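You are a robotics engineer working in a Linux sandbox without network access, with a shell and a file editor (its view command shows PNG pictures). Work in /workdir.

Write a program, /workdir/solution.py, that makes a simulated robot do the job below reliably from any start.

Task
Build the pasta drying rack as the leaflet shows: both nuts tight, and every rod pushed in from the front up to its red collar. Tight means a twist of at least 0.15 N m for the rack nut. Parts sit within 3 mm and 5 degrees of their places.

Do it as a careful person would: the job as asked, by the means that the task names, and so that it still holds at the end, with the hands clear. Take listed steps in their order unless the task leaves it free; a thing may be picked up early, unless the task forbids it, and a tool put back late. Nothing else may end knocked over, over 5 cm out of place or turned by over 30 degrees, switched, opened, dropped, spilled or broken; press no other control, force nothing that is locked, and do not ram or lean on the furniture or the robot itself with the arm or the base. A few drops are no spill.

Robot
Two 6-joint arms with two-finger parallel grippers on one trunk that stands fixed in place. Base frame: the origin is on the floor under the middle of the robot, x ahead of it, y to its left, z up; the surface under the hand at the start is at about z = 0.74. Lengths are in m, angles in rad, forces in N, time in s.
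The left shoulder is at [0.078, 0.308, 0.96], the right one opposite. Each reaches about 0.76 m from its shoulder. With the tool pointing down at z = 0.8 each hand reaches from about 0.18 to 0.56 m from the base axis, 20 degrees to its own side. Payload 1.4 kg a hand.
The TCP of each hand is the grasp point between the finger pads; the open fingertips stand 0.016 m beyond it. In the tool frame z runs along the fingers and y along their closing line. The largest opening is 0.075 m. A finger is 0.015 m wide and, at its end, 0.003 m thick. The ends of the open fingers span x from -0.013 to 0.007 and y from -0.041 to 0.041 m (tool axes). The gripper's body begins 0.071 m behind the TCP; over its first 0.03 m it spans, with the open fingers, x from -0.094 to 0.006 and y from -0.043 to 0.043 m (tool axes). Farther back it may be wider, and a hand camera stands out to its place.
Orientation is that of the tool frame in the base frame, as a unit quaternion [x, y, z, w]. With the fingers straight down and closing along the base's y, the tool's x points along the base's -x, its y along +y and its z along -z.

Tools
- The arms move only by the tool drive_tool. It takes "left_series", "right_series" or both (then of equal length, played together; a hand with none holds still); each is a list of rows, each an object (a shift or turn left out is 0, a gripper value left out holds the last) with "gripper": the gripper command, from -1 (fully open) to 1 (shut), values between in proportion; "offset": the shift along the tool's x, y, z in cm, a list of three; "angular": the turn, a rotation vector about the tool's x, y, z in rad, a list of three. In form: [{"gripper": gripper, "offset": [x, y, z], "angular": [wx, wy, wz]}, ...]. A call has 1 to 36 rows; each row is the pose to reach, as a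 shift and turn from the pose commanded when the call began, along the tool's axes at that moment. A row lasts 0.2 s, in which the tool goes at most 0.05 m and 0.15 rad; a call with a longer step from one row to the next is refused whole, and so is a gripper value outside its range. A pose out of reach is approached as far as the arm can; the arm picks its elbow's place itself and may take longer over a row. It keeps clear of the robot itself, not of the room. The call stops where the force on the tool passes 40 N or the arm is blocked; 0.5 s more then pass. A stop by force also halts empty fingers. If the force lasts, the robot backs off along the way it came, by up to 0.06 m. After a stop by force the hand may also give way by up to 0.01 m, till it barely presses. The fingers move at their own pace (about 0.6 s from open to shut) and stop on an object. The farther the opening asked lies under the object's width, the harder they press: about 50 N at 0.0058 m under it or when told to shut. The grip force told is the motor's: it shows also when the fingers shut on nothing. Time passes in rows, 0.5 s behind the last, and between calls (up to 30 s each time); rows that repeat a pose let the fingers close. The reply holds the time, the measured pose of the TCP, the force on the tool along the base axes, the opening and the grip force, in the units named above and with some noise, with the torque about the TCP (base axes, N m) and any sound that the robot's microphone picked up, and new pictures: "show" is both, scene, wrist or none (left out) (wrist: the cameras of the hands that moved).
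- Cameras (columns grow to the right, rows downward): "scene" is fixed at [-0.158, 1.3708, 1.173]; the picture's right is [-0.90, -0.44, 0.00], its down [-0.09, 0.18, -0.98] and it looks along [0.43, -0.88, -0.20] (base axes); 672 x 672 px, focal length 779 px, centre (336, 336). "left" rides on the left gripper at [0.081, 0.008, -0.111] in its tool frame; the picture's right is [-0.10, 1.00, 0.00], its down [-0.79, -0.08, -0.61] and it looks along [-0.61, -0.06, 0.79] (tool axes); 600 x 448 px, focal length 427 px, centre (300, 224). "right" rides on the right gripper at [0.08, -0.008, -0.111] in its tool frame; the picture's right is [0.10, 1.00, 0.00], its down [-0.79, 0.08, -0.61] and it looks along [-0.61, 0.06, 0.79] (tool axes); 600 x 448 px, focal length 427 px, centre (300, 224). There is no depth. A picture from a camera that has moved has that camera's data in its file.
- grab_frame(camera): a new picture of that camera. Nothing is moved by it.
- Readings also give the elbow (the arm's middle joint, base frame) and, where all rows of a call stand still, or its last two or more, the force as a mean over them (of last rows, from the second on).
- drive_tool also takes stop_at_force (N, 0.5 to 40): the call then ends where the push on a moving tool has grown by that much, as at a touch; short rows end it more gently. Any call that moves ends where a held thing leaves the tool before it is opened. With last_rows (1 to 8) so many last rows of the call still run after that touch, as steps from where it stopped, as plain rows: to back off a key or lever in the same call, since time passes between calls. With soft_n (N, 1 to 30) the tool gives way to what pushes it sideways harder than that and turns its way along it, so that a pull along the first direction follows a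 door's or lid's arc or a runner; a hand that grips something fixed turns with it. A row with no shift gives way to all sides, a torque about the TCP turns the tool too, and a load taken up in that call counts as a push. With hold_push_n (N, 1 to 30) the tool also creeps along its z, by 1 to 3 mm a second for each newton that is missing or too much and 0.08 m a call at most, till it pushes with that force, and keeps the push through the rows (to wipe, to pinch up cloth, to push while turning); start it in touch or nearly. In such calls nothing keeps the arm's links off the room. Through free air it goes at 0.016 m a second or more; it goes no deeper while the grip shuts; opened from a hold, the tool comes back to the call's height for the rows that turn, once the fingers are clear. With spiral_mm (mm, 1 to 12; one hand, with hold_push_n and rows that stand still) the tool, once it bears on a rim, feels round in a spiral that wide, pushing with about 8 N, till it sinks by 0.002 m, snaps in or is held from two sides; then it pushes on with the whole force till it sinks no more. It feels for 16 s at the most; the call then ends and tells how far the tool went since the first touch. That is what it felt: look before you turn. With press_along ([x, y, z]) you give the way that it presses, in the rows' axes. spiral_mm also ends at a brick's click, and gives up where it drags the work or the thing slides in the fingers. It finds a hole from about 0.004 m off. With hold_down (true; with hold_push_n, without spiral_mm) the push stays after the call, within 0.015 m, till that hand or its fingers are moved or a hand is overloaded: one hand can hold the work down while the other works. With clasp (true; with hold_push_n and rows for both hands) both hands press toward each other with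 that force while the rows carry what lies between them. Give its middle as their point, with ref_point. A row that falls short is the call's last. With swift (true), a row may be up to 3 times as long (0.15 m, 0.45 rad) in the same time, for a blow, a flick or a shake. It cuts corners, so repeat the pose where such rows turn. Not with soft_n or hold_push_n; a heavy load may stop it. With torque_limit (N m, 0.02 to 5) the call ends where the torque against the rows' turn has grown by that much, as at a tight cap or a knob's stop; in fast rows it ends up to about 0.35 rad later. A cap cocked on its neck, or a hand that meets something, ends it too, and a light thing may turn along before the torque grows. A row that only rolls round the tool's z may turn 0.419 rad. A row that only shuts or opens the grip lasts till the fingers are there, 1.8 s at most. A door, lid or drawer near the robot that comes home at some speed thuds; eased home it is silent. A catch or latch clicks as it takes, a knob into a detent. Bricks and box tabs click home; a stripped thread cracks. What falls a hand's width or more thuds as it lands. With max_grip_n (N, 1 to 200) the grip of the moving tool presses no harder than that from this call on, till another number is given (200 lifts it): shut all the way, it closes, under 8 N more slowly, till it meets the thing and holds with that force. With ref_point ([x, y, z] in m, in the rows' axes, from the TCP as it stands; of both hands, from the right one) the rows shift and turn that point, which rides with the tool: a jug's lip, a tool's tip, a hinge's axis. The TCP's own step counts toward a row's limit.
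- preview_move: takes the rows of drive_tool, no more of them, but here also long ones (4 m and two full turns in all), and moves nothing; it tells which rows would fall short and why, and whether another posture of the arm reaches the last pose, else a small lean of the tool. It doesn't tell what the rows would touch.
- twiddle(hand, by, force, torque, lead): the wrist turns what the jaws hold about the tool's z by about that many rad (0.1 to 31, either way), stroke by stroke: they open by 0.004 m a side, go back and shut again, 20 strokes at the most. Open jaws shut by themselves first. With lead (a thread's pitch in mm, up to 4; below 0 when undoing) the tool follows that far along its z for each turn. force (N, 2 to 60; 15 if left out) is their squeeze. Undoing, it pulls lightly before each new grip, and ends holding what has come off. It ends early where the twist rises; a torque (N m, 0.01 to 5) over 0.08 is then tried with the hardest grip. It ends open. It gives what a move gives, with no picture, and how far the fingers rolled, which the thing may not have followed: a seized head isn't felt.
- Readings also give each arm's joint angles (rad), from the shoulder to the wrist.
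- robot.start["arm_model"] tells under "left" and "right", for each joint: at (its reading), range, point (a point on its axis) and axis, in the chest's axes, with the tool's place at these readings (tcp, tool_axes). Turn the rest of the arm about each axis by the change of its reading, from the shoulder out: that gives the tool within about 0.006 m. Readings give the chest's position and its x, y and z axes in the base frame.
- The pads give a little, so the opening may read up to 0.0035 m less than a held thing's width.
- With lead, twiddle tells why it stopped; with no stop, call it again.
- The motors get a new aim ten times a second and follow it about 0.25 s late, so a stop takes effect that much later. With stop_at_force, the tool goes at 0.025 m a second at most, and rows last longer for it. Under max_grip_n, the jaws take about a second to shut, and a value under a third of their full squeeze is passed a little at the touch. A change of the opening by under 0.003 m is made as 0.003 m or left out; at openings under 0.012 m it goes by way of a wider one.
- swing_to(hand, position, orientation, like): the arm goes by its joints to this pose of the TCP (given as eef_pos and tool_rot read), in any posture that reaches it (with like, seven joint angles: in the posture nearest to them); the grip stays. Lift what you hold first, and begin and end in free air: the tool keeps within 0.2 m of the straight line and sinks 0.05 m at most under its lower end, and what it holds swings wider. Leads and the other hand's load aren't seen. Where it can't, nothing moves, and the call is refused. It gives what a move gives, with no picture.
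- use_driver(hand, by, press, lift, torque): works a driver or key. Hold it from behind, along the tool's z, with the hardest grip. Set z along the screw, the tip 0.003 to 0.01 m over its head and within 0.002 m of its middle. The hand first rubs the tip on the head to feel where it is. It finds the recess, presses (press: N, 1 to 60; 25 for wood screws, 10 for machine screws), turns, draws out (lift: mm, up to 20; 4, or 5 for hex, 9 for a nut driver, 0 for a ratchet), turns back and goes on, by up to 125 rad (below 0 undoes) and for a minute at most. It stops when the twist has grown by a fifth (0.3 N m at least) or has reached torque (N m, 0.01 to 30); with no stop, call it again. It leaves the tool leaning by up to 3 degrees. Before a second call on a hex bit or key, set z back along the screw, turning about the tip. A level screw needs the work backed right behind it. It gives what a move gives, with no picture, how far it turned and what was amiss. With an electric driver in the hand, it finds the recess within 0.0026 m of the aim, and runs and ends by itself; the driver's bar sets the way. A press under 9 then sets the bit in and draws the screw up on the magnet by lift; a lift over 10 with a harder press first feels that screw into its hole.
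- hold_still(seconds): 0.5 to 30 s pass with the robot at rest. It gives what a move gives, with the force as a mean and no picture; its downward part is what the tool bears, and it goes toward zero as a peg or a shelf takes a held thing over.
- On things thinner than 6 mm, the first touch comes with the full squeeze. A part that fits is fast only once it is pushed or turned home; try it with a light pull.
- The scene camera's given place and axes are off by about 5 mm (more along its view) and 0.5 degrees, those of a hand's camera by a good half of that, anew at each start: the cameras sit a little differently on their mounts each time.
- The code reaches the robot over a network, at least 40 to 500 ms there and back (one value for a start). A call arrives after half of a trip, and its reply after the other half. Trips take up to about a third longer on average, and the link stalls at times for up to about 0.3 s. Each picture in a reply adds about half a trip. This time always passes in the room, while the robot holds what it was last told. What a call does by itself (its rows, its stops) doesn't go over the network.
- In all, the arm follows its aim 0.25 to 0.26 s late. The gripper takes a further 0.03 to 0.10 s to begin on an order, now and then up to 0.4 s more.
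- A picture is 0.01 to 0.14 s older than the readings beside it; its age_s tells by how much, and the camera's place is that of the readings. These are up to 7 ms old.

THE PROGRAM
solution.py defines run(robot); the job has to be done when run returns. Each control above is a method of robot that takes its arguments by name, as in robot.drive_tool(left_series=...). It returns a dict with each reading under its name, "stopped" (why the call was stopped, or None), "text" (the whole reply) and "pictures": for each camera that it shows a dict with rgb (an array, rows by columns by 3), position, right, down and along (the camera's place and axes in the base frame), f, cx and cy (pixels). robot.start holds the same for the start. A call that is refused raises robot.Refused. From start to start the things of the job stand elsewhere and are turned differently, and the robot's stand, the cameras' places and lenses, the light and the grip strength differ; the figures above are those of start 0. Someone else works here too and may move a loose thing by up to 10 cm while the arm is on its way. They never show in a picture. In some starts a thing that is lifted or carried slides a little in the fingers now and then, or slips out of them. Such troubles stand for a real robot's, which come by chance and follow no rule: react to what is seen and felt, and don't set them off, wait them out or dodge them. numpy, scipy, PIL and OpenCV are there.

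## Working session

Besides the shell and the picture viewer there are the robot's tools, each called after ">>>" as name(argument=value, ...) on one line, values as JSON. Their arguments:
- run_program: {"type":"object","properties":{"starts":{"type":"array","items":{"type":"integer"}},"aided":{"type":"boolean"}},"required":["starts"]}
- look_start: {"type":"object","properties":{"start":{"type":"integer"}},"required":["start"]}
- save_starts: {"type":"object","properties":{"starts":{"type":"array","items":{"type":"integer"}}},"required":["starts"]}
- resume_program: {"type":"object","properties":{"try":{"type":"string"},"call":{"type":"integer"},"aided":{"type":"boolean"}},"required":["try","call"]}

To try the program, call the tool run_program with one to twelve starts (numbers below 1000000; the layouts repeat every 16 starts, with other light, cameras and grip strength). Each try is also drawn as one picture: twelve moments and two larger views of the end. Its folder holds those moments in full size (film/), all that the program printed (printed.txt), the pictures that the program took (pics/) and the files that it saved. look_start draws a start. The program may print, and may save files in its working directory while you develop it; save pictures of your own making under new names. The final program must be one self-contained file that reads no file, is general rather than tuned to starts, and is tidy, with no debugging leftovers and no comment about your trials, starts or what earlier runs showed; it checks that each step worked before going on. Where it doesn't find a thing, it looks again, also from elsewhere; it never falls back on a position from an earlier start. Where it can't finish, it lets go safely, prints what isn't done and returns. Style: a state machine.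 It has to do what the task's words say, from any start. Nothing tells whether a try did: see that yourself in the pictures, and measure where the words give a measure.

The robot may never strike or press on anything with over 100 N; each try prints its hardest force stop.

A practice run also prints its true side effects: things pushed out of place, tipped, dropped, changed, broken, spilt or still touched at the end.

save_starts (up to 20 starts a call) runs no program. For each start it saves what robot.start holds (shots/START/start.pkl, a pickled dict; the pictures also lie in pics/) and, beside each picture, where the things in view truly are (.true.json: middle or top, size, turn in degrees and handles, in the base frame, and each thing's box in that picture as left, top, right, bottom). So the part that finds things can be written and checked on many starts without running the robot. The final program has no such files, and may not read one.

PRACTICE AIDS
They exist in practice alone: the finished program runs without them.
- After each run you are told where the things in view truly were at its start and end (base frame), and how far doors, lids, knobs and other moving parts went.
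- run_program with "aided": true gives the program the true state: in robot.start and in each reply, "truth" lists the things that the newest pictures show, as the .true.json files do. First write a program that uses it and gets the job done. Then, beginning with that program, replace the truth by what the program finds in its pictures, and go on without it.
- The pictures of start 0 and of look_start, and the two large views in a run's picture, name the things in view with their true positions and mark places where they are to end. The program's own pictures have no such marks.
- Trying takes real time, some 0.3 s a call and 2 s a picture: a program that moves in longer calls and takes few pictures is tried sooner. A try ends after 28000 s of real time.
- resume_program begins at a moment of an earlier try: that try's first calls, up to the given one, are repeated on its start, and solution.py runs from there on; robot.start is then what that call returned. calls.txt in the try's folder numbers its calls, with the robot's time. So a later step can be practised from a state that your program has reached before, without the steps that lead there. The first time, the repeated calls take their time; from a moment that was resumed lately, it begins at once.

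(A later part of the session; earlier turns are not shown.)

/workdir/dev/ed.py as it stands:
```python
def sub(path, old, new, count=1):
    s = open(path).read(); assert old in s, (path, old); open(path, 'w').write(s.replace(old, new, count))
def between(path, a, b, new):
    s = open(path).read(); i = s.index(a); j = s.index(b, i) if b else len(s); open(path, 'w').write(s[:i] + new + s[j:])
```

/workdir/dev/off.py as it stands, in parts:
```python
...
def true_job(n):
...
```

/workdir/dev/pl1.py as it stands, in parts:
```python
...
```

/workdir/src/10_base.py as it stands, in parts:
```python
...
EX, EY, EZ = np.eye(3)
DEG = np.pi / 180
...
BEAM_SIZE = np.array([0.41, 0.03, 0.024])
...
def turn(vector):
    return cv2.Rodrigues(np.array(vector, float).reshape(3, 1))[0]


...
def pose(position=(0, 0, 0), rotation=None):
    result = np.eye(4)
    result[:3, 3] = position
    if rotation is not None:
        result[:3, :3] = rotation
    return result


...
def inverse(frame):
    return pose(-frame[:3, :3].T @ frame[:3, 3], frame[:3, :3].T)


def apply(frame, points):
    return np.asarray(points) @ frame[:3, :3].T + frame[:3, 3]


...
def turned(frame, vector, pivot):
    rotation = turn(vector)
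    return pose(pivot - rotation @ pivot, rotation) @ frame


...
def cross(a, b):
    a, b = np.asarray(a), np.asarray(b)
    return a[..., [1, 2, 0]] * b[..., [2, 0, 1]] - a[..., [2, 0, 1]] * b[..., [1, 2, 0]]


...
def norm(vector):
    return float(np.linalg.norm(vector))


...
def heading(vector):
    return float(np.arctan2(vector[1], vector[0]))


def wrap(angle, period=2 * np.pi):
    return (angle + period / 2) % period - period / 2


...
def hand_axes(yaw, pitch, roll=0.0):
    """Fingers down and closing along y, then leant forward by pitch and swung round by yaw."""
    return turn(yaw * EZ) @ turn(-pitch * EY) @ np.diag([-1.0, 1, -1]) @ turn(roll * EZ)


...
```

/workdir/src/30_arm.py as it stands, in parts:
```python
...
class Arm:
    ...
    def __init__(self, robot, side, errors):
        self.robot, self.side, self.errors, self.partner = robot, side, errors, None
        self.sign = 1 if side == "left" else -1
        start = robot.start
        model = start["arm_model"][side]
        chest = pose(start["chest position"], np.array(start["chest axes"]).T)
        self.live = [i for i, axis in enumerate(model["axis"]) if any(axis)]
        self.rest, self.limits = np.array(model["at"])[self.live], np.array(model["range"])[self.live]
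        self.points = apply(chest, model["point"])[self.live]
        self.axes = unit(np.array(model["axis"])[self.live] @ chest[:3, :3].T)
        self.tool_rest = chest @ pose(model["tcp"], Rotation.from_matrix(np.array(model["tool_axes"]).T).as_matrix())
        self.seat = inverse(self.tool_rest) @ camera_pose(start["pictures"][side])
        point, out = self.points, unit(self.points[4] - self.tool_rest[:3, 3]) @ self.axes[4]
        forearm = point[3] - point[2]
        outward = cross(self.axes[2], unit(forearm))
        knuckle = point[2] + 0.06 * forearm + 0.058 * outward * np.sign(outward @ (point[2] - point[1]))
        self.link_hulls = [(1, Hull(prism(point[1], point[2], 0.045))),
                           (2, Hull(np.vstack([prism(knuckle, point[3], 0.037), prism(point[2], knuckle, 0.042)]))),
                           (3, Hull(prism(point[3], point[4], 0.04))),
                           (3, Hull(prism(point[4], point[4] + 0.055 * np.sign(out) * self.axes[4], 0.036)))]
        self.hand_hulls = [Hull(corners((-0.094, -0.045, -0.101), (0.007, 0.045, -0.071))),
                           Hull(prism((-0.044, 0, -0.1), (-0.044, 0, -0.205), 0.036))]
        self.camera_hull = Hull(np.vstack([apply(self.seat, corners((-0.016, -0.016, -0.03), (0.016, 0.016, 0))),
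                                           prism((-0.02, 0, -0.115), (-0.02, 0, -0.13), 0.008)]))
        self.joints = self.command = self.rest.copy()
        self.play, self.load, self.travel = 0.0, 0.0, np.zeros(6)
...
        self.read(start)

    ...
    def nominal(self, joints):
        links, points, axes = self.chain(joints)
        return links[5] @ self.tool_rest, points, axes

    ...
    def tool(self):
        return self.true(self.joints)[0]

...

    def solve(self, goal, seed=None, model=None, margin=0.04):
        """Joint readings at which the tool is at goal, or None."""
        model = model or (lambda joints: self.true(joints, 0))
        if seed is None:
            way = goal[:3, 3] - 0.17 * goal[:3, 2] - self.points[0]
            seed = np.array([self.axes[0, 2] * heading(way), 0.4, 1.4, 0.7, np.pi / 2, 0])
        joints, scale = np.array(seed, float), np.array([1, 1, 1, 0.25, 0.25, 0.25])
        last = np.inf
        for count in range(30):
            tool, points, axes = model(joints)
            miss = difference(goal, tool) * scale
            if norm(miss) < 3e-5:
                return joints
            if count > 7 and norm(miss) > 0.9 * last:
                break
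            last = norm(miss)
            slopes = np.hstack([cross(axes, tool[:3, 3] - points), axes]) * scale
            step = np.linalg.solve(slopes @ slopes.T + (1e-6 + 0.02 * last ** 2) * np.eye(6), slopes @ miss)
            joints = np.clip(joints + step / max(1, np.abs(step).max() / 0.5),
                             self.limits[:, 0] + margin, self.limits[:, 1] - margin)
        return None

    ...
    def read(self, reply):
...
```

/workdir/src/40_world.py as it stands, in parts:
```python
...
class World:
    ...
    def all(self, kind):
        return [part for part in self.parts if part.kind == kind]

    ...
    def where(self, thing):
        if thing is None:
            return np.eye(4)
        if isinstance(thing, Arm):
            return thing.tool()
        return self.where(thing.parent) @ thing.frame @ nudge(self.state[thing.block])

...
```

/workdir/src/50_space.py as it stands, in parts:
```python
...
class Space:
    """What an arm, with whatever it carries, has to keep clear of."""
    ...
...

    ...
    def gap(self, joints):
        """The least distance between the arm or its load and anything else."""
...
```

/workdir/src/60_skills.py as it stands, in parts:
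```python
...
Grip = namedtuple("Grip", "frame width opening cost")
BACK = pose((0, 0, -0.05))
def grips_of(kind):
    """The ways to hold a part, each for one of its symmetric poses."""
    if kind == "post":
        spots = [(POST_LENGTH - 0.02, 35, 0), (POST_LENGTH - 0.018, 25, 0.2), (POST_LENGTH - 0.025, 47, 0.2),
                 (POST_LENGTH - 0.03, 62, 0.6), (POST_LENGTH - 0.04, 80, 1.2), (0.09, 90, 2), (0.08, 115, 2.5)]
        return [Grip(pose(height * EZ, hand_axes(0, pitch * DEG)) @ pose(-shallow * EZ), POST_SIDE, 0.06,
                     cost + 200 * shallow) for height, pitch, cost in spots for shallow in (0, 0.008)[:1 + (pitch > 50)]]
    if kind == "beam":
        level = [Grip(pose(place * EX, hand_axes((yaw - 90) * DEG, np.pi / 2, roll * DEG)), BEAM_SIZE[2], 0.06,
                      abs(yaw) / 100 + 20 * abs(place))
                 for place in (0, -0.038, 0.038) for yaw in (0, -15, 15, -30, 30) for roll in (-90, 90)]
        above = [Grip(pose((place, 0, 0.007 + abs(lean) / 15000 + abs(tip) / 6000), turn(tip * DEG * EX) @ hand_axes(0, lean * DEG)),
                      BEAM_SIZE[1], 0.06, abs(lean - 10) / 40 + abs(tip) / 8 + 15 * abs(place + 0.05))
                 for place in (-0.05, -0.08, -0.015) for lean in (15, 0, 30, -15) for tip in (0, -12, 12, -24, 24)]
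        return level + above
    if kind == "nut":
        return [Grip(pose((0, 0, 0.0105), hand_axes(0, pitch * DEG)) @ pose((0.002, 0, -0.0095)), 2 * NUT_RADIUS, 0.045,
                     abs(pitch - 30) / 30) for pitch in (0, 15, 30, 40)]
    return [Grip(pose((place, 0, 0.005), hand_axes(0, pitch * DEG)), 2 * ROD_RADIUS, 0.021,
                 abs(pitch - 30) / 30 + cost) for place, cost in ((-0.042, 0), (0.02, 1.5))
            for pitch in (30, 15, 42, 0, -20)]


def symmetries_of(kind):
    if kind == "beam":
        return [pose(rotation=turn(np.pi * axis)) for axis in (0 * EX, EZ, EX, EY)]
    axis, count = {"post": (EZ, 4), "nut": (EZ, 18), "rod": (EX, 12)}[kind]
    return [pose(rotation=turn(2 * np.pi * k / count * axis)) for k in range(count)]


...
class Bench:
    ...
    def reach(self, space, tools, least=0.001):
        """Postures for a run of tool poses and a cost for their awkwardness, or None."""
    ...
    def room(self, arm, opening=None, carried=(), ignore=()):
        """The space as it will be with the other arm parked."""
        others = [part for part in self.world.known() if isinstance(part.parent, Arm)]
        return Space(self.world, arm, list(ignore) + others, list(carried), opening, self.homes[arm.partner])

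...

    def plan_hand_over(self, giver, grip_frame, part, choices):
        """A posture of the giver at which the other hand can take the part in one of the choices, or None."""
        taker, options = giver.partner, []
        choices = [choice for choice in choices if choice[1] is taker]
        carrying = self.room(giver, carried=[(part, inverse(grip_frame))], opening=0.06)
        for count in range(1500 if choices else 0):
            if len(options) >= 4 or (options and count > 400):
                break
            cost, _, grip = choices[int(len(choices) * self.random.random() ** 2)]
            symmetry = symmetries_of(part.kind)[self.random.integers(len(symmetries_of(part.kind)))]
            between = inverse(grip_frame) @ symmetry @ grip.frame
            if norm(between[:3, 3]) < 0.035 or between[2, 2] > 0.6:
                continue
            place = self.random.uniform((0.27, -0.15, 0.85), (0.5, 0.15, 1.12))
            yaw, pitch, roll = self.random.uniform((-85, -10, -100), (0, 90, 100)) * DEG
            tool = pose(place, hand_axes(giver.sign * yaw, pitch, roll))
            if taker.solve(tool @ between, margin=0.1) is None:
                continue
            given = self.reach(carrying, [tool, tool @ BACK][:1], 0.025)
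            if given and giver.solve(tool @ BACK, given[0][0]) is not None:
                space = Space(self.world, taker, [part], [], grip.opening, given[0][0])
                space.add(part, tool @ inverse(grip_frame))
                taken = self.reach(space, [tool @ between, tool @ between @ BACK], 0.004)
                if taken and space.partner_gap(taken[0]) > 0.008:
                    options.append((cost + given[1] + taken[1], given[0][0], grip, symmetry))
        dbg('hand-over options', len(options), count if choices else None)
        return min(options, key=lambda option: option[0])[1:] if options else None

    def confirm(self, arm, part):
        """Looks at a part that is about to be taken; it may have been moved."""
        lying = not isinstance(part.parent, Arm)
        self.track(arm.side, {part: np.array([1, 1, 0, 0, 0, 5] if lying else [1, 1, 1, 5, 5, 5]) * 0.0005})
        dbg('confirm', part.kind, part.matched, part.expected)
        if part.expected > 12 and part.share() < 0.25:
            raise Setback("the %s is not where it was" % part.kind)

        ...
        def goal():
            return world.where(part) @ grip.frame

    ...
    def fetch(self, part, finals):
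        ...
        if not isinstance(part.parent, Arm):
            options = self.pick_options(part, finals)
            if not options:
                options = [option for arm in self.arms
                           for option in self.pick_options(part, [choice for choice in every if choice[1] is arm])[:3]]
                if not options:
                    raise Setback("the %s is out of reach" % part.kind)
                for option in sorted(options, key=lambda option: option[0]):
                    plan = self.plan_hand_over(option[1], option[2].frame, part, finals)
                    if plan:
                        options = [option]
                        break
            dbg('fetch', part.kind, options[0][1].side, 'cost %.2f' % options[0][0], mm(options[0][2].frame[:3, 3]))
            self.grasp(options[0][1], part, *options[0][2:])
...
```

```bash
        for _ in range(3):
            giver = part.parent
            if any(arm is giver and np.allclose(grip.frame, giver.grip.frame) for _, arm, grip in finals):
                return giver
            grip_frame = inverse(part.frame)
            plan = (plan or self.plan_hand_over(giver, grip_frame, part, finals)
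                    or self.plan_hand_over(giver, grip_frame, part, every))
            if plan is None:
                break
            self.make_room(giver, plan[:1])
            self.go(giver, plan[0])
            self.check_hold(giver)
            self.track("scene", {part: np.zeros(6)})
            self.grasp(giver.partner, part, *plan[1:])
            plan = None
        raise Setback("no grip on the %s lets it be put in" % part.kind)
EOF
rm src/60_job.py
python3 - <<'EOF'
exec(open('/workdir/dev/ed.py').read())
S = '/workdir/src/50_space.py'
between(S, "    def __init__(self, world, arm, ignore", "    def gap(self, joints):", '''    def __init__(self, world, arm, ignore=(), carried=None, opening=None, partner_at=None):
        self.arm, self.opening = arm, opening
        if carried is None:
            carried = [(part, part.frame) for part in world.known() if part.parent is arm]
        self.carried = carried
        self.locals = np.array([inverse(solid.frame) for solid in ROBOT_STAND])
        self.halves = np.array([solid.half for solid in ROBOT_STAND])
        self.cloud = STAND_CLOUD
        self.partner_hulls = arm.partner.hulls(partner_at)
        self.partner_cloud = np.vstack([apply(frame, hull.skin) for frame, hull in self.partner_hulls])
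        for part in world.known():
            if part not in ignore and part not in dict(carried):
                moves = part.parent is arm.partner and partner_at is not None
                self.add(part, self.partner_hulls[-1][0] @ part.frame if moves else world.where(part))

    def add(self, part, frame):
        self.locals = np.vstack([self.locals, [inverse(frame @ solid.frame) for solid in part.solids]])
        self.halves = np.vstack([self.halves, [solid.half for solid in part.solids]])
        self.cloud = np.vstack([self.cloud, apply(frame, part.cloud)])

    def gap_of(self, points):
        local = points @ self.locals[:, :3, :3].transpose(0, 2, 1) + self.locals[:, None, :3, 3]
        return min((np.abs(local) - self.halves[:, None]).max(2).min(), points[:, 2].min() - TABLE)

    def in_sight(self, eye, target):
        ray = np.linspace(eye, target + 0.035 * unit(eye - target), 40)
        return self.gap_of(ray) > 0.004 and all(hull.distance(apply(inverse(frame), ray)) > 0.008
                                                for frame, hull in self.partner_hulls)

    def partner_gap(self, postures):
        return min(hull.distance(apply(inverse(frame), self.partner_cloud))
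                   for joints in postures for frame, hull in self.arm.hulls(joints, self.opening))

''')
between(S, "    def least_gap(self, path):", "    def straight(", "")
sub(S, '''"""A joint path from the arm's place to end, by way of raised and drawn-back postures if need be."""''', '''"""A joint path from the arm's place to end, by way of other postures if need be, or None."""''')
sub(S, '''        path = self.straight(start, end, margin)
        if path:
            return path
''', '''        path = self.straight(start, end, margin)
        if path or self.gap(end) < -0.003:
            return path if self.gap(end) >= -0.003 else None
''')
sub(S, '''        raise Setback("no free way for the %s arm" % arm.side)\n''', "        return None\n")
V = '/workdir/src/20_vision.py'
open(V, 'a').write("STAND_CLOUD = np.vstack([apply(solid.frame, solid.cloud()) for solid in ROBOT_STAND])\n")
A = '/workdir/src/30_arm.py'
sub(A, "        self.play, self.load, self.travel = 0.0, 0.0, np.zeros(6)\n", "        self.play, self.load, self.travel = 0.0, 0.0, np.zeros(6)\n        self.grip, self.engaged = None, False\n")
W = '/workdir/src/40_world.py'
sub(W, "    def forget(self, part):", '''    def relabel(self, part, symmetry):
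        """Describes the part by another of its symmetric poses."""
        axes = np.kron(np.eye(2), symmetry[:3, :3].T)
        part.frame = part.frame @ symmetry
        self.cover[part.block] = axes @ self.cover[part.block]
        self.cover[:, part.block] = self.cover[:, part.block] @ axes.T

    def forget(self, part):''')
sub(W, "    def absorb(self):", '''    def recover(self, picture, part):
        """Seeks a part that fits badly farther off, and moves it there if it then fits well."""
        frame, cover, counts = part.frame, self.cover.copy(), (part.matched, part.expected)
        before, held = part.share(), isinstance(part.parent, Arm)
        for size in (0.003, 0.008):
            spread = size * np.array([1, 1, 1, 15, 15, 15] if held else [1, 1, 0, 0, 0, 10])
            self.put(part, self.where(part), spread, part.parent)
            self.cover = self.fit([picture], [part], self.cover, False)
            self.absorb()
            if part.share() > max(0.5, before + 0.2) and part.matched > counts[0]:
                dbg('recovered', part.kind, mm((inverse(frame) @ part.frame)[:3, 3]), dg(rotvec((inverse(frame) @ part.frame)[:3, :3])), before, part.share())
                self.loosen(part, np.minimum(spread, [0.001] * 3 + [0.01] * 3))
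                return
            part.frame, self.cover, (part.matched, part.expected) = frame, cover.copy(), counts

    def absorb(self):''')
EOF
cat > src/70_job.py <<'EOF'


# ---------------------------------------------------------------- the job

SLIDE = np.array([0.0003] * 3 + [0.004] * 3)
NUDGED = np.array([0.0002, 0.0002, 0, 0, 0, 0.001])


class Job(Bench):
    """The leaflet's steps as a state machine: each state does a piece of work and names the next state."""

    def survey(self):
        pictures = self.first_look()
        if self.base.frame is not None:
            frame = self.world.where(self.base)
            self.search(pictures, apply(frame, [(end * 0.33, out, 0) for end in (-1, 1) for out in (-0.04, 0.13)]))

    def final_grips(self, part, seat, way, grips, turns=(np.eye(4),)):
        """The grips (cost, arm, grip) in which a hand can bring the part to its seat along way and draw back."""
        finals = []
        for arm, grip in itertools.product(self.arms, grips):
            space, costs = self.room(arm, grip.opening, ignore=[part]), []
            for symmetry in turns:
                tool = seat @ symmetry @ grip.frame
                found = self.reach(space, [tool, shifted(tool, -way), tool @ BACK], 0.003)
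                costs += [found[1]] if found else []
            finals += [(grip.cost + min(costs), arm, grip)] if costs else []
        return finals

    def sight(self, arm, part, points, postures, elevation, facings):
        """Has the other hand and the room's camera look till the held part's place against the rack is sure."""
        world = self.world
        self.track("scene", {part: SLIDE, self.base: NUDGED})
        for count, facing in enumerate(facings):
            doubts = [norm(world.doubt(part, self.base, point)[:3]) for point in points]
            dbg('doubts', mm(doubts))
            if count and max(doubts) < 0.0008:
                break
            self.watch(arm.partner, points[int(np.argmax(doubts))], postures, elevation, facing=facing)
            if part.expected > 10 and part.share() < 0.45:
                self.track(arm.partner.side, {part: SLIDE})

    def feed(self, arm, goal, way, point, limit, step=0.006):
        """Works the tool to goal along way, pushing harder while it does not get on. Returns what is left."""
        force, left = 0.0, np.inf
        while force <= limit:
            now = (goal[:3, 3] - arm.tool()[:3, 3]) @ way
            dbg('   feed left', mm(now), 'force', force, arm.force)
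            if now < 0.0005:
                break
            force += 2.5 if now > left - 0.25 * step else 0
            left = now
            joints = arm.solve(shifted(goal, -way * max(0, left - step)), arm.joints, margin=0.01)
            if joints is None or arm.lean(joints, force * way, point, 2)["stopped"]:
                break
        return (goal[:3, 3] - arm.tool()[:3, 3]) @ way

    # ---- posts

    def socket(self, end):
        return self.world.where(self.base) @ pose((end * HALF_SPAN, 0, BASE_SIZE[2] / 2))

    def fit_post(self):
        world = self.world
        taken = [np.sign(post.frame[0, 3]) for post in self.posts if post.placed]
        loose = [post for post in self.posts if not post.placed]
        end = next(end for end in (1, -1) if end not in taken)
        post = min(loose, key=lambda post: norm(world.where(post)[:3, 3] - self.socket(end)[:3, 3]))
        turns = symmetries_of("post")
        arm = self.fetch(post, self.final_grips(post, self.socket(end), -0.04 * EZ, grips_of("post"), turns))
        space = self.room(arm, arm.grip.opening)
        ways = [(self.reach(space, [self.socket(end) @ symmetry @ pose(height * EZ) @ inverse(post.frame)
                                    for height in (0, 0.035)], -0.005), symmetry) for symmetry in turns]
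        (postures, _), symmetry = min((way for way in ways if way[0]), key=lambda way: way[0][1])

        def goal(height):
            return shifted(self.socket(end) @ symmetry, height * EZ) @ inverse(post.frame)

        def tip_miss():
            return apply(inverse(self.socket(end)) @ world.where(post), -TENON_LENGTH * EZ)

        self.make_room(arm, postures)
        self.go(arm, postures[1])
        self.check_hold(arm)
        arm.engaged = True
        rim = self.socket(end)[:3, 3] + 0.012 * EZ
        across = apply(self.socket(end), [(-end, 0.3, 0), (-0.3 * end, 1, 0), (-end, -0.5, 0)]) - rim
        self.sight(arm, post, [rim], postures, 35, across)
        for attempt in range(5):
            for _ in range(3):
                self.glide(arm, goal(TENON_LENGTH + 0.005), pace=0.3)
                arm.settle(goal(TENON_LENGTH + 0.005), self.socket(end)[:3, 3] + 0.005 * EZ)
                self.track(arm.partner.side, {post: SLIDE / 2})
                dbg('post tip', mm(tip_miss()))
                if norm(tip_miss()[:2]) < 0.0012:
                    break
            left = self.feed(arm, goal(0), -EZ, self.socket(end)[:3, 3], 8)
            if left < 0.003:
                break
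            self.track(arm.partner.side, {post: SLIDE * 3, self.base: NUDGED * 3})
            dbg('post stuck', mm(left), mm(tip_miss()))
        else:
            raise Setback("the post does not go into its socket")
        arm.lean(arm.joints, -12 * EZ, self.socket(end)[:3, 3])
        arm.lean(arm.joints, 0 * EZ)
        world.put(post, self.socket(end) @ symmetry, [0.0003, 0.0003, 0.0005, 0.01, 0.01, 0.01], self.base)
        self.let_go(arm, 0.06)
        for camera in (arm.partner.side, arm.side, "scene"):
            self.track(camera, {post: np.zeros(6), self.base: NUDGED})
        dbg('post in', mm(post.frame[:3, 3]), dg(rotvec(post.frame[:3, :3] @ symmetry[:3, :3].T)))
        post.placed = True

    # ---- beam

    def beam_seat(self):
        right, left = sorted((apply(self.world.where(post), POST_LENGTH * EZ) for post in self.posts),
                             key=lambda top: top[1])
        return flat(*((left + right) / 2 + BEAM_SIZE[2] / 2 * EZ), heading(left - right))

    def fit_beam(self):
        world, beam = self.world, self.beam
        grips = [grip for grip in grips_of("beam") if grip.width == BEAM_SIZE[2]]
        arm = self.fetch(beam, self.final_grips(beam, self.beam_seat(), -0.06 * EZ, grips))

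        def goal(height):
            return shifted(self.beam_seat(), height * EZ) @ inverse(beam.frame)

        def tips():
            return apply(self.beam_seat(), [(end * HALF_SPAN, 0, STUD_LENGTH - BEAM_SIZE[2] / 2) for end in (-1, 1)])

        def misses():
            return apply(world.where(beam), [(end * HALF_SPAN, 0, -BEAM_SIZE[2] / 2) for end in (-1, 1)]) - tips()

        postures = [arm.solve(goal(height)) for height in (0, STUD_LENGTH + 0.018)]
        self.make_room(arm, postures)
        self.go(arm, postures[1])
        self.check_hold(arm)
        arm.engaged = True
        self.sight(arm, beam, tips(), postures, 15, [None, -EX, arm.sign * -EY])
        for attempt in range(5):
            for _ in range(3):
                self.glide(arm, goal(STUD_LENGTH + 0.006), pace=0.3)
                arm.settle(goal(STUD_LENGTH + 0.006), square=0.006)
                self.track(arm.partner.side, {beam: SLIDE / 2})
                self.track("scene", {})
                dbg('beam misses', mm(misses()).ravel())
                if np.linalg.norm(misses()[:, :2], axis=1).max() < 0.0016:
                    break
            left = self.feed(arm, goal(0), -EZ, None, 8)
            dbg('beam misses', mm(misses()).ravel())
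            if left < 0.003:
                break
            self.track(arm.partner.side, {beam: SLIDE * 3, self.base: NUDGED * 3})
            dbg('beam stuck', mm(left), mm(misses()).ravel())
        else:
            raise Setback("the beam does not go over the studs")
        arm.lean(arm.joints, 0 * EZ)
        world.put(beam, self.beam_seat(), [0.001, 0.001, 0.0005, 0.01, 0.003, 0.004], self.base)
        self.let_go(arm, 0.06)
        for camera in (arm.partner.side, arm.side, "scene"):
            self.track(camera, {beam: np.zeros(6), self.base: NUDGED})
        dbg('beam on', mm(beam.frame[:3, 3]), dg(rotvec(beam.frame[:3, :3])))
        beam.placed = True
EOF
cat > dev/x5.py <<'EOF'

def dev_main(robot):
    job = Job(robot); job.survey(); dbg('missing', [p.kind for p in job.missing()]); dump_job(job, 'c%d' % robot.n)
    for step in (job.fit_post, job.fit_post, job.fit_beam):
        dbg('=====', step.__name__, robot.n); step(); dump_job(job, 'c%d' % robot.n)
    job.world.look('scene'); truth_report(job, ('base', 'post', 'beam'))
EOF
cat > dev/pl1.py <<'EOF'
exec(open('/workdir/dev/off.py').read())
import time
def dbg(*a): print('     ', *a)
for n in map(int, sys.argv[1:]):
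    job = true_job(n); w = job.world; t0 = time.time()
    for a in job.arms: a.joints = job.homes[a]
    for end in (1, -1):
        post = min([p for p in job.posts if not p.placed], key=lambda post: norm(w.where(post)[:3, 3] - job.socket(end)[:3, 3]))
        f = job.final_grips(post, job.socket(end), -0.04 * EZ, grips_of('post'), symmetries_of('post')); o = job.pick_options(post, f)
        print(n, 'post', end, len(f), [(round(c, 2), a.side, g.cost) for c, a, g, s in o[:3]], '%.1fs' % (time.time() - t0))
        w.put(post, job.socket(end), np.zeros(6), job.base); post.placed = True
    f = sorted(job.final_grips(job.beam, job.beam_seat(), -0.06 * EZ, [g for g in grips_of('beam') if g.width == BEAM_SIZE[2]]), key=lambda c: c[0])
    o = sorted([x for a in job.arms for x in job.pick_options(job.beam, [(g.cost, a, g) for g in grips_of('beam')])[:3]], key=lambda c: c[0])
    print(n, 'beam', len(f), [(round(c, 2), a.side, mm(g.frame[:3, 3]).tolist()) for c, a, g, s in o[:3]], '%.1fs' % (time.time() - t0))
    for c, a, g, s in o:
        p = job.plan_hand_over(a, g.frame, job.beam, f)
        if p: T = a.true(p[0])[0] @ inverse(g.frame); print('   plan', a.side, T[:3, 3], 'beam axis', T[:3, 0], 'up', T[:3, 2], '%.1fs' % (time.time() - t0)); break
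EOF
(python3 dev/pl1.py 0 7 > /tmp/a.txt 2>&1 & python3 dev/pl1.py 14 5 > /tmp/b.txt 2>&1; wait; cat /tmp/a.txt /tmp/b.txt | cut -c1-220)
```

```text
0 post 1 11 [(0.0, 'left', 0), (0.0, 'left', 0), (0.2, 'left', 0.2)] 2.2s
0 post -1 10 [(0.2, 'right', 0.2), (0.6, 'left', 0.6), (0.6, 'left', 0.6)] 5.1s
0 beam 22 [(0.16, 'right', [-50.0, 0.0, 8.0]), (0.25, 'left', [-50.0, 0.0, 7.0]), (0.25, 'right', [-50.0, 0.0, 7.0])] 10.1s
      hand-over options 1 550
   plan right [0.2924 0.1207 1.1277] beam axis [0.3556 0.6096 0.7084] up [-0.3104 -0.6379  0.7048] 18.1s
7 post 1 14 [(0.0, 'left', 0), (0.2, 'right', 0.2), (0.46, 'left', 0.2)] 2.6s
7 post -1 9 [(0.0, 'right', 0), (0.2, 'right', 0.2), (0.2, 'right', 0.2)] 5.2s
7 beam 29 [] 16.0s
14 post 1 7 [(0.2, 'left', 0.2), (1.7, 'left', 0.6), (3.35, 'left', 2.2)] 2.2s
14 post -1 13 [(0.6, 'left', 0.6), (0.6, 'right', 0.6), (1.2, 'left', 1.2)] 5.5s
14 beam 36 [(0.12, 'right', [-50.0, 0.0, 8.0]), (0.25, 'left', [-50.0, 0.0, 7.0]), (0.25, 'right', [-50.0, 0.0, 7.0])] 10.4s
      hand-over options 1 990
   plan right [ 0.4341 -0.0268  1.1289] beam axis [-0.0101  0.8182  0.5748] up [-0.4826 -0.5075  0.7138] 25.2s
5 post 1 7 [(0.47, 'left', 0), (1.59, 'left', 0.2), (3.11, 'left', 0.6)] 2.2s
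5 post -1 14 [(0.0, 'left', 0), (0.2, 'left', 0.2), (0.2, 'right', 0.2)] 5.1s
5 beam 22 [(0.12, 'right', [-50.0, 0.0, 8.0]), (0.25, 'right', [-50.0, 0.0, 7.0]), (0.5, 'right', [-50.0, 0.0, 9.0])] 11.4s
      hand-over options 1 401
   plan right [ 0.5151 -0.0256  0.9668] beam axis [0.6922 0.6997 0.177 ] up [-0.1712 -0.0791  0.9821] 16.2s
```

```bash
cd /workdir && python3 - <<'EOF'
exec(open('dev/ed.py').read())
A = 'src/30_arm.py'
sub(A, '''        if seed is None:
            way = goal[:3, 3] - 0.17 * goal[:3, 2] - self.points[0]
            seed = np.array([self.axes[0, 2] * heading(way), 0.4, 1.4, 0.7, np.pi / 2, 0])
''', '''        seed = self.guess(goal) if seed is None else seed
        if seed is None:
            return None
''')
sub(A, "    def solve(self, goal,", '''    def guess(self, goal):
        """The posture of the faultless arm for a tool pose, in closed form; None if it is far out of reach."""
        def angle(axis, old, new):
            return np.arctan2(axis @ cross(old, new), old @ new - (axis @ old) * (axis @ new))

        points, axes, normal = self.points, self.axes, self.axes[1]
        motion = goal @ inverse(self.tool_rest)
        swing = angle(axes[0], self.wrist - points[0], apply(motion, self.wrist) - points[0])
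        motion = turned(motion, -swing * axes[0], points[0])
        roller = motion[:3, :3] @ axes[5]
        pitch = angle(normal, cross(normal, axes[5]), cross(normal, roller))
        pitched = turn(pitch * normal)
        span = apply(motion, self.wrist) - pitched @ (self.wrist - points[3]) - points[1]
        upper, lower, span = (way - normal * (way @ normal) for way in (points[2] - points[1], points[3] - points[2], span))
        cosine = (span @ span - upper @ upper - lower @ lower) / (2 * norm(upper) * norm(lower))
        if abs(cosine) > 1.03:
            return None
        bent = angle(normal, upper, lower)
        elbow = np.sign(bent) * np.arccos(np.clip(cosine, -0.99, 0.99)) - bent
        shoulder = angle(normal, upper + turn(elbow * normal) @ lower, span)
        yaw = angle(axes[4], axes[5], pitched.T @ roller)
        roll = angle(axes[5], axes[4], (pitched @ turn(yaw * axes[4])).T @ motion[:3, :3] @ axes[4])
        changes = np.array([swing, shoulder, elbow, pitch - shoulder - elbow, yaw, roll])
        changes[1:4] *= np.sign(axes[1:4] @ normal)
        middle = self.limits.mean(1)
        joints = middle + wrap(self.rest + changes - middle)
        return joints if (np.abs(joints - middle) < self.limits[:, 1] - middle + 0.08).all() else None

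    def solve(self, goal,''')
sub(A, "        point, out = self.points,", "        self.wrist = self.points[4] + self.axes[4] * ((self.points[5] - self.points[4]) @ self.axes[4])\n        point, out = self.points,")
K = 'src/60_skills.py'
between(K, "        above = [Grip(pose((place, 0, 0.007", "        return level + above", '''        above = [Grip(pose(rotation=turn(tip * DEG * EX))
                      @ pose((place, 0, 0.007 + abs(lean) / 15000 + abs(tip) / 2700), hand_axes(0, lean * DEG)),
                      BEAM_SIZE[1], 0.048 if tip else 0.06, abs(lean - 10) / 40 + abs(tip) / 8 + 15 * abs(place + 0.05))
                 for place in (-0.05, -0.08, -0.015) for lean in (15, 0, 30, -15) for tip in (0, -12, 12, -22, 22)]
''')
between(K, "    def plan_hand_over(self", "    def confirm(self", '''    def plan_hand_over(self, giver, tool, grip_frame, part, choices):
        """A posture of the giver, whose tool is now so turned, at which the other hand can take the part in
        one of the choices; with that grip and symmetry. None if there is none."""
        taker, options = giver.partner, []
        pairs = [(cost, grip, symmetry, inverse(grip_frame) @ symmetry @ grip.frame)
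                 for cost, arm, grip in choices if arm is taker for symmetry in symmetries_of(part.kind)]
        pairs = [pair for pair in pairs if norm(pair[3][:3, 3]) > 0.035 and pair[3][2, 2] < 0.6]
        carrying = self.room(giver, carried=[(part, inverse(grip_frame))], opening=0.06)
        for count in range(6000 if pairs else 0):
            if len(options) >= 5 or (options and count > 1500):
                break
            cost, grip, symmetry, between = pairs[int(len(pairs) * self.random.random() ** 2)]
            twist = self.random.normal(0, 1, 3) * np.array([0.15, 0.15, 0.5]) * (1 + count / 500)
            meeting = pose(self.random.uniform((0.27, -0.18, 0.84), (0.5, 0.18, 1.1)), turn(twist) @ tool[:3, :3])
            if taker.guess(meeting @ between) is None or giver.guess(meeting @ BACK) is None:
                continue
            given = self.reach(carrying, [meeting], 0.025)
            if given and giver.solve(meeting @ BACK, given[0][0]) is not None:
                space = Space(self.world, taker, [part], [], grip.opening, given[0][0])
                space.add(part, meeting @ inverse(grip_frame))
                taken = self.reach(space, [meeting @ between, meeting @ between @ BACK], 0.004)
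                if taken:
                    options.append((cost + given[1] + taken[1] + norm(twist[:2]), given[0][0], grip, symmetry))
        dbg('hand-over options', len(options), count if pairs else None, [round(o[0], 2) for o in options])
        return min(options, key=lambda option: option[0])[1:] if options else None

''')
sub(K, "plan = self.plan_hand_over(option[1], option[2].frame, part, finals)", "tool = self.world.where(part) @ option[3] @ option[2].frame\n                    plan = self.plan_hand_over(option[1], tool, option[2].frame, part, finals)")
sub(K, '''self.plan_hand_over(giver, grip_frame, part, finals)
                    or self.plan_hand_over(giver, grip_frame, part, every))''', '''self.plan_hand_over(giver, giver.tool(), grip_frame, part, finals)
                    or self.plan_hand_over(giver, giver.tool(), grip_frame, part, every))''')
sub('dev/pl1.py', "job.plan_hand_over(a, g.frame,", "job.plan_hand_over(a, w.where(job.beam) @ s @ g.frame, g.frame,")
EOF
cat > /tmp/t.py <<'EOF'
exec(open('/workdir/dev/off.py').read())
import time
job = true_job(3); rng = np.random.default_rng(0)
for a in job.arms:
    e = []; t0 = time.time()
    for k in range(300):
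        q = rng.uniform([-1, -1, 0.5, -1.4, 0.3, -2], [1, 1, 2.8, 1.4, 2.8, 2]); g = a.guess(a.nominal(q)[0]); e.append(9 if g is None else np.abs(g - q).max())
    print(np.percentile(e, [50, 80, 90, 99]), (time.time() - t0) / 300)
sp = Space(job.world, a); t0 = time.time()
for k in range(50): sp.gap(a.joints)
print('gap', (time.time() - t0) / 50, len(sp.cloud), len(sp.partner_cloud))
EOF
python3 /tmp/t.py; (python3 dev/pl1.py 0 7 > /tmp/a.txt 2>&1 & python3 dev/pl1.py 14 5 > /tmp/b.txt 2>&1; wait; cat /tmp/a.txt /tmp/b.txt | cut -c1-220)
```

```text
[0.0002 0.0003 3.142  9.    ] 0.0015288798014322918
[0.0002 0.0005 0.3182 9.    ] 0.001597442626953125
gap 0.006483478546142578 2336 755
0 post 1 11 [(0.0, 'left', 0), (0.0, 'left', 0), (0.2, 'left', 0.2)] 1.4s
0 post -1 10 [(0.2, 'right', 0.2), (0.6, 'left', 0.6), (0.6, 'left', 0.6)] 2.8s
0 beam 22 [(0.16, 'right', [-50.0, 0.0, 8.0]), (0.25, 'left', [-50.0, 0.0, 7.0]), (0.25, 'right', [-50.0, 0.0, 7.0])] 5.8s
      hand-over options 3 1501 [4.7, 4.54, 2.59]
   plan right [0.4266 0.1426 1.0476] beam axis [0.8402 0.4974 0.2161] up [ 0.1877 -0.6407  0.7445] 9.1s
7 post 1 14 [(0.0, 'left', 0), (0.2, 'right', 0.2), (0.46, 'left', 0.2)] 1.1s
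7 post -1 9 [(0.0, 'right', 0), (0.2, 'right', 0.2), (0.2, 'right', 0.2)] 2.2s
7 beam 29 [(1.66, 'right', [-50.0, 2.6, 12.2]), (2.08, 'right', [-50.0, 2.8, 13.2]), (2.1, 'right', [-80.0, 2.6, 12.2])] 6.1s
      hand-over options 1 3098 [6.53]
   plan right [ 0.368  -0.0398  1.0099] beam axis [0.4433 0.8836 0.1509] up [ 0.0458 -0.1905  0.9806] 13.7s
14 post 1 7 [(0.2, 'left', 0.2), (1.7, 'left', 0.6), (3.35, 'left', 2.2)] 0.7s
14 post -1 13 [(0.6, 'left', 0.6), (0.6, 'right', 0.6), (1.2, 'left', 1.2)] 2.5s
14 beam 36 [(0.12, 'right', [-50.0, 0.0, 8.0]), (0.25, 'left', [-50.0, 0.0, 7.0]), (0.25, 'right', [-50.0, 0.0, 7.0])] 6.3s
      hand-over options 1 5522 [7.8]
   plan right [0.3553 0.168  1.0594] beam axis [ 0.5877 -0.0493  0.8076] up [-0.6887 -0.5544  0.4673] 18.8s
5 post 1 7 [(0.47, 'left', 0), (1.59, 'left', 0.2), (3.11, 'left', 0.6)] 0.8s
5 post -1 14 [(0.0, 'left', 0), (0.2, 'left', 0.2), (0.2, 'right', 0.2)] 2.0s
5 beam 22 [(0.12, 'right', [-50.0, 0.0, 8.0]), (0.25, 'right', [-50.0, 0.0, 7.0]), (0.5, 'right', [-50.0, 0.0, 9.0])] 4.5s
      hand-over options 1 1501 [6.09]
   plan right [ 0.3867 -0.1133  1.0497] beam axis [0.0648 0.8177 0.572 ] up [-0.2482 -0.542   0.8029] 7.4s
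```

```bash
cd /workdir; wc -l src/* dev/*.py
```

```text
   139 src/10_base.py
   211 src/20_vision.py
   287 src/30_arm.py
   249 src/40_world.py
   152 src/50_space.py
   380 src/60_skills.py
   163 src/70_job.py
    20 dev/an1.py
    21 dev/an2.py
    16 dev/an3.py
    10 dev/an4.py
    14 dev/an5.py
    22 dev/an6.py
    30 dev/an7.py
    13 dev/an8.py
    33 dev/cal1.py
    46 dev/cal2.py
    35 dev/cal3.py
    37 dev/cal4.py
    53 dev/devwrap.py
    16 dev/dist.py
    17 dev/e1.py
    29 dev/e2.py
     4 dev/ed.py
    36 dev/hooks.py
    14 dev/ik1.py
    31 dev/ik2.py
    52 dev/kin.py
    14 dev/mont.py
    26 dev/off.py
    25 dev/ov.py
    17 dev/pl1.py
    30 dev/rect.py
    15 dev/rep.py
    17 dev/tri.py
   140 dev/vis.py
    11 dev/x1.py
    30 dev/x2.py
    25 dev/x3.py
    19 dev/x4.py
     6 dev/x5.py
    23 dev/xl.py
    34 dev/xlib.py
  2562 total
```

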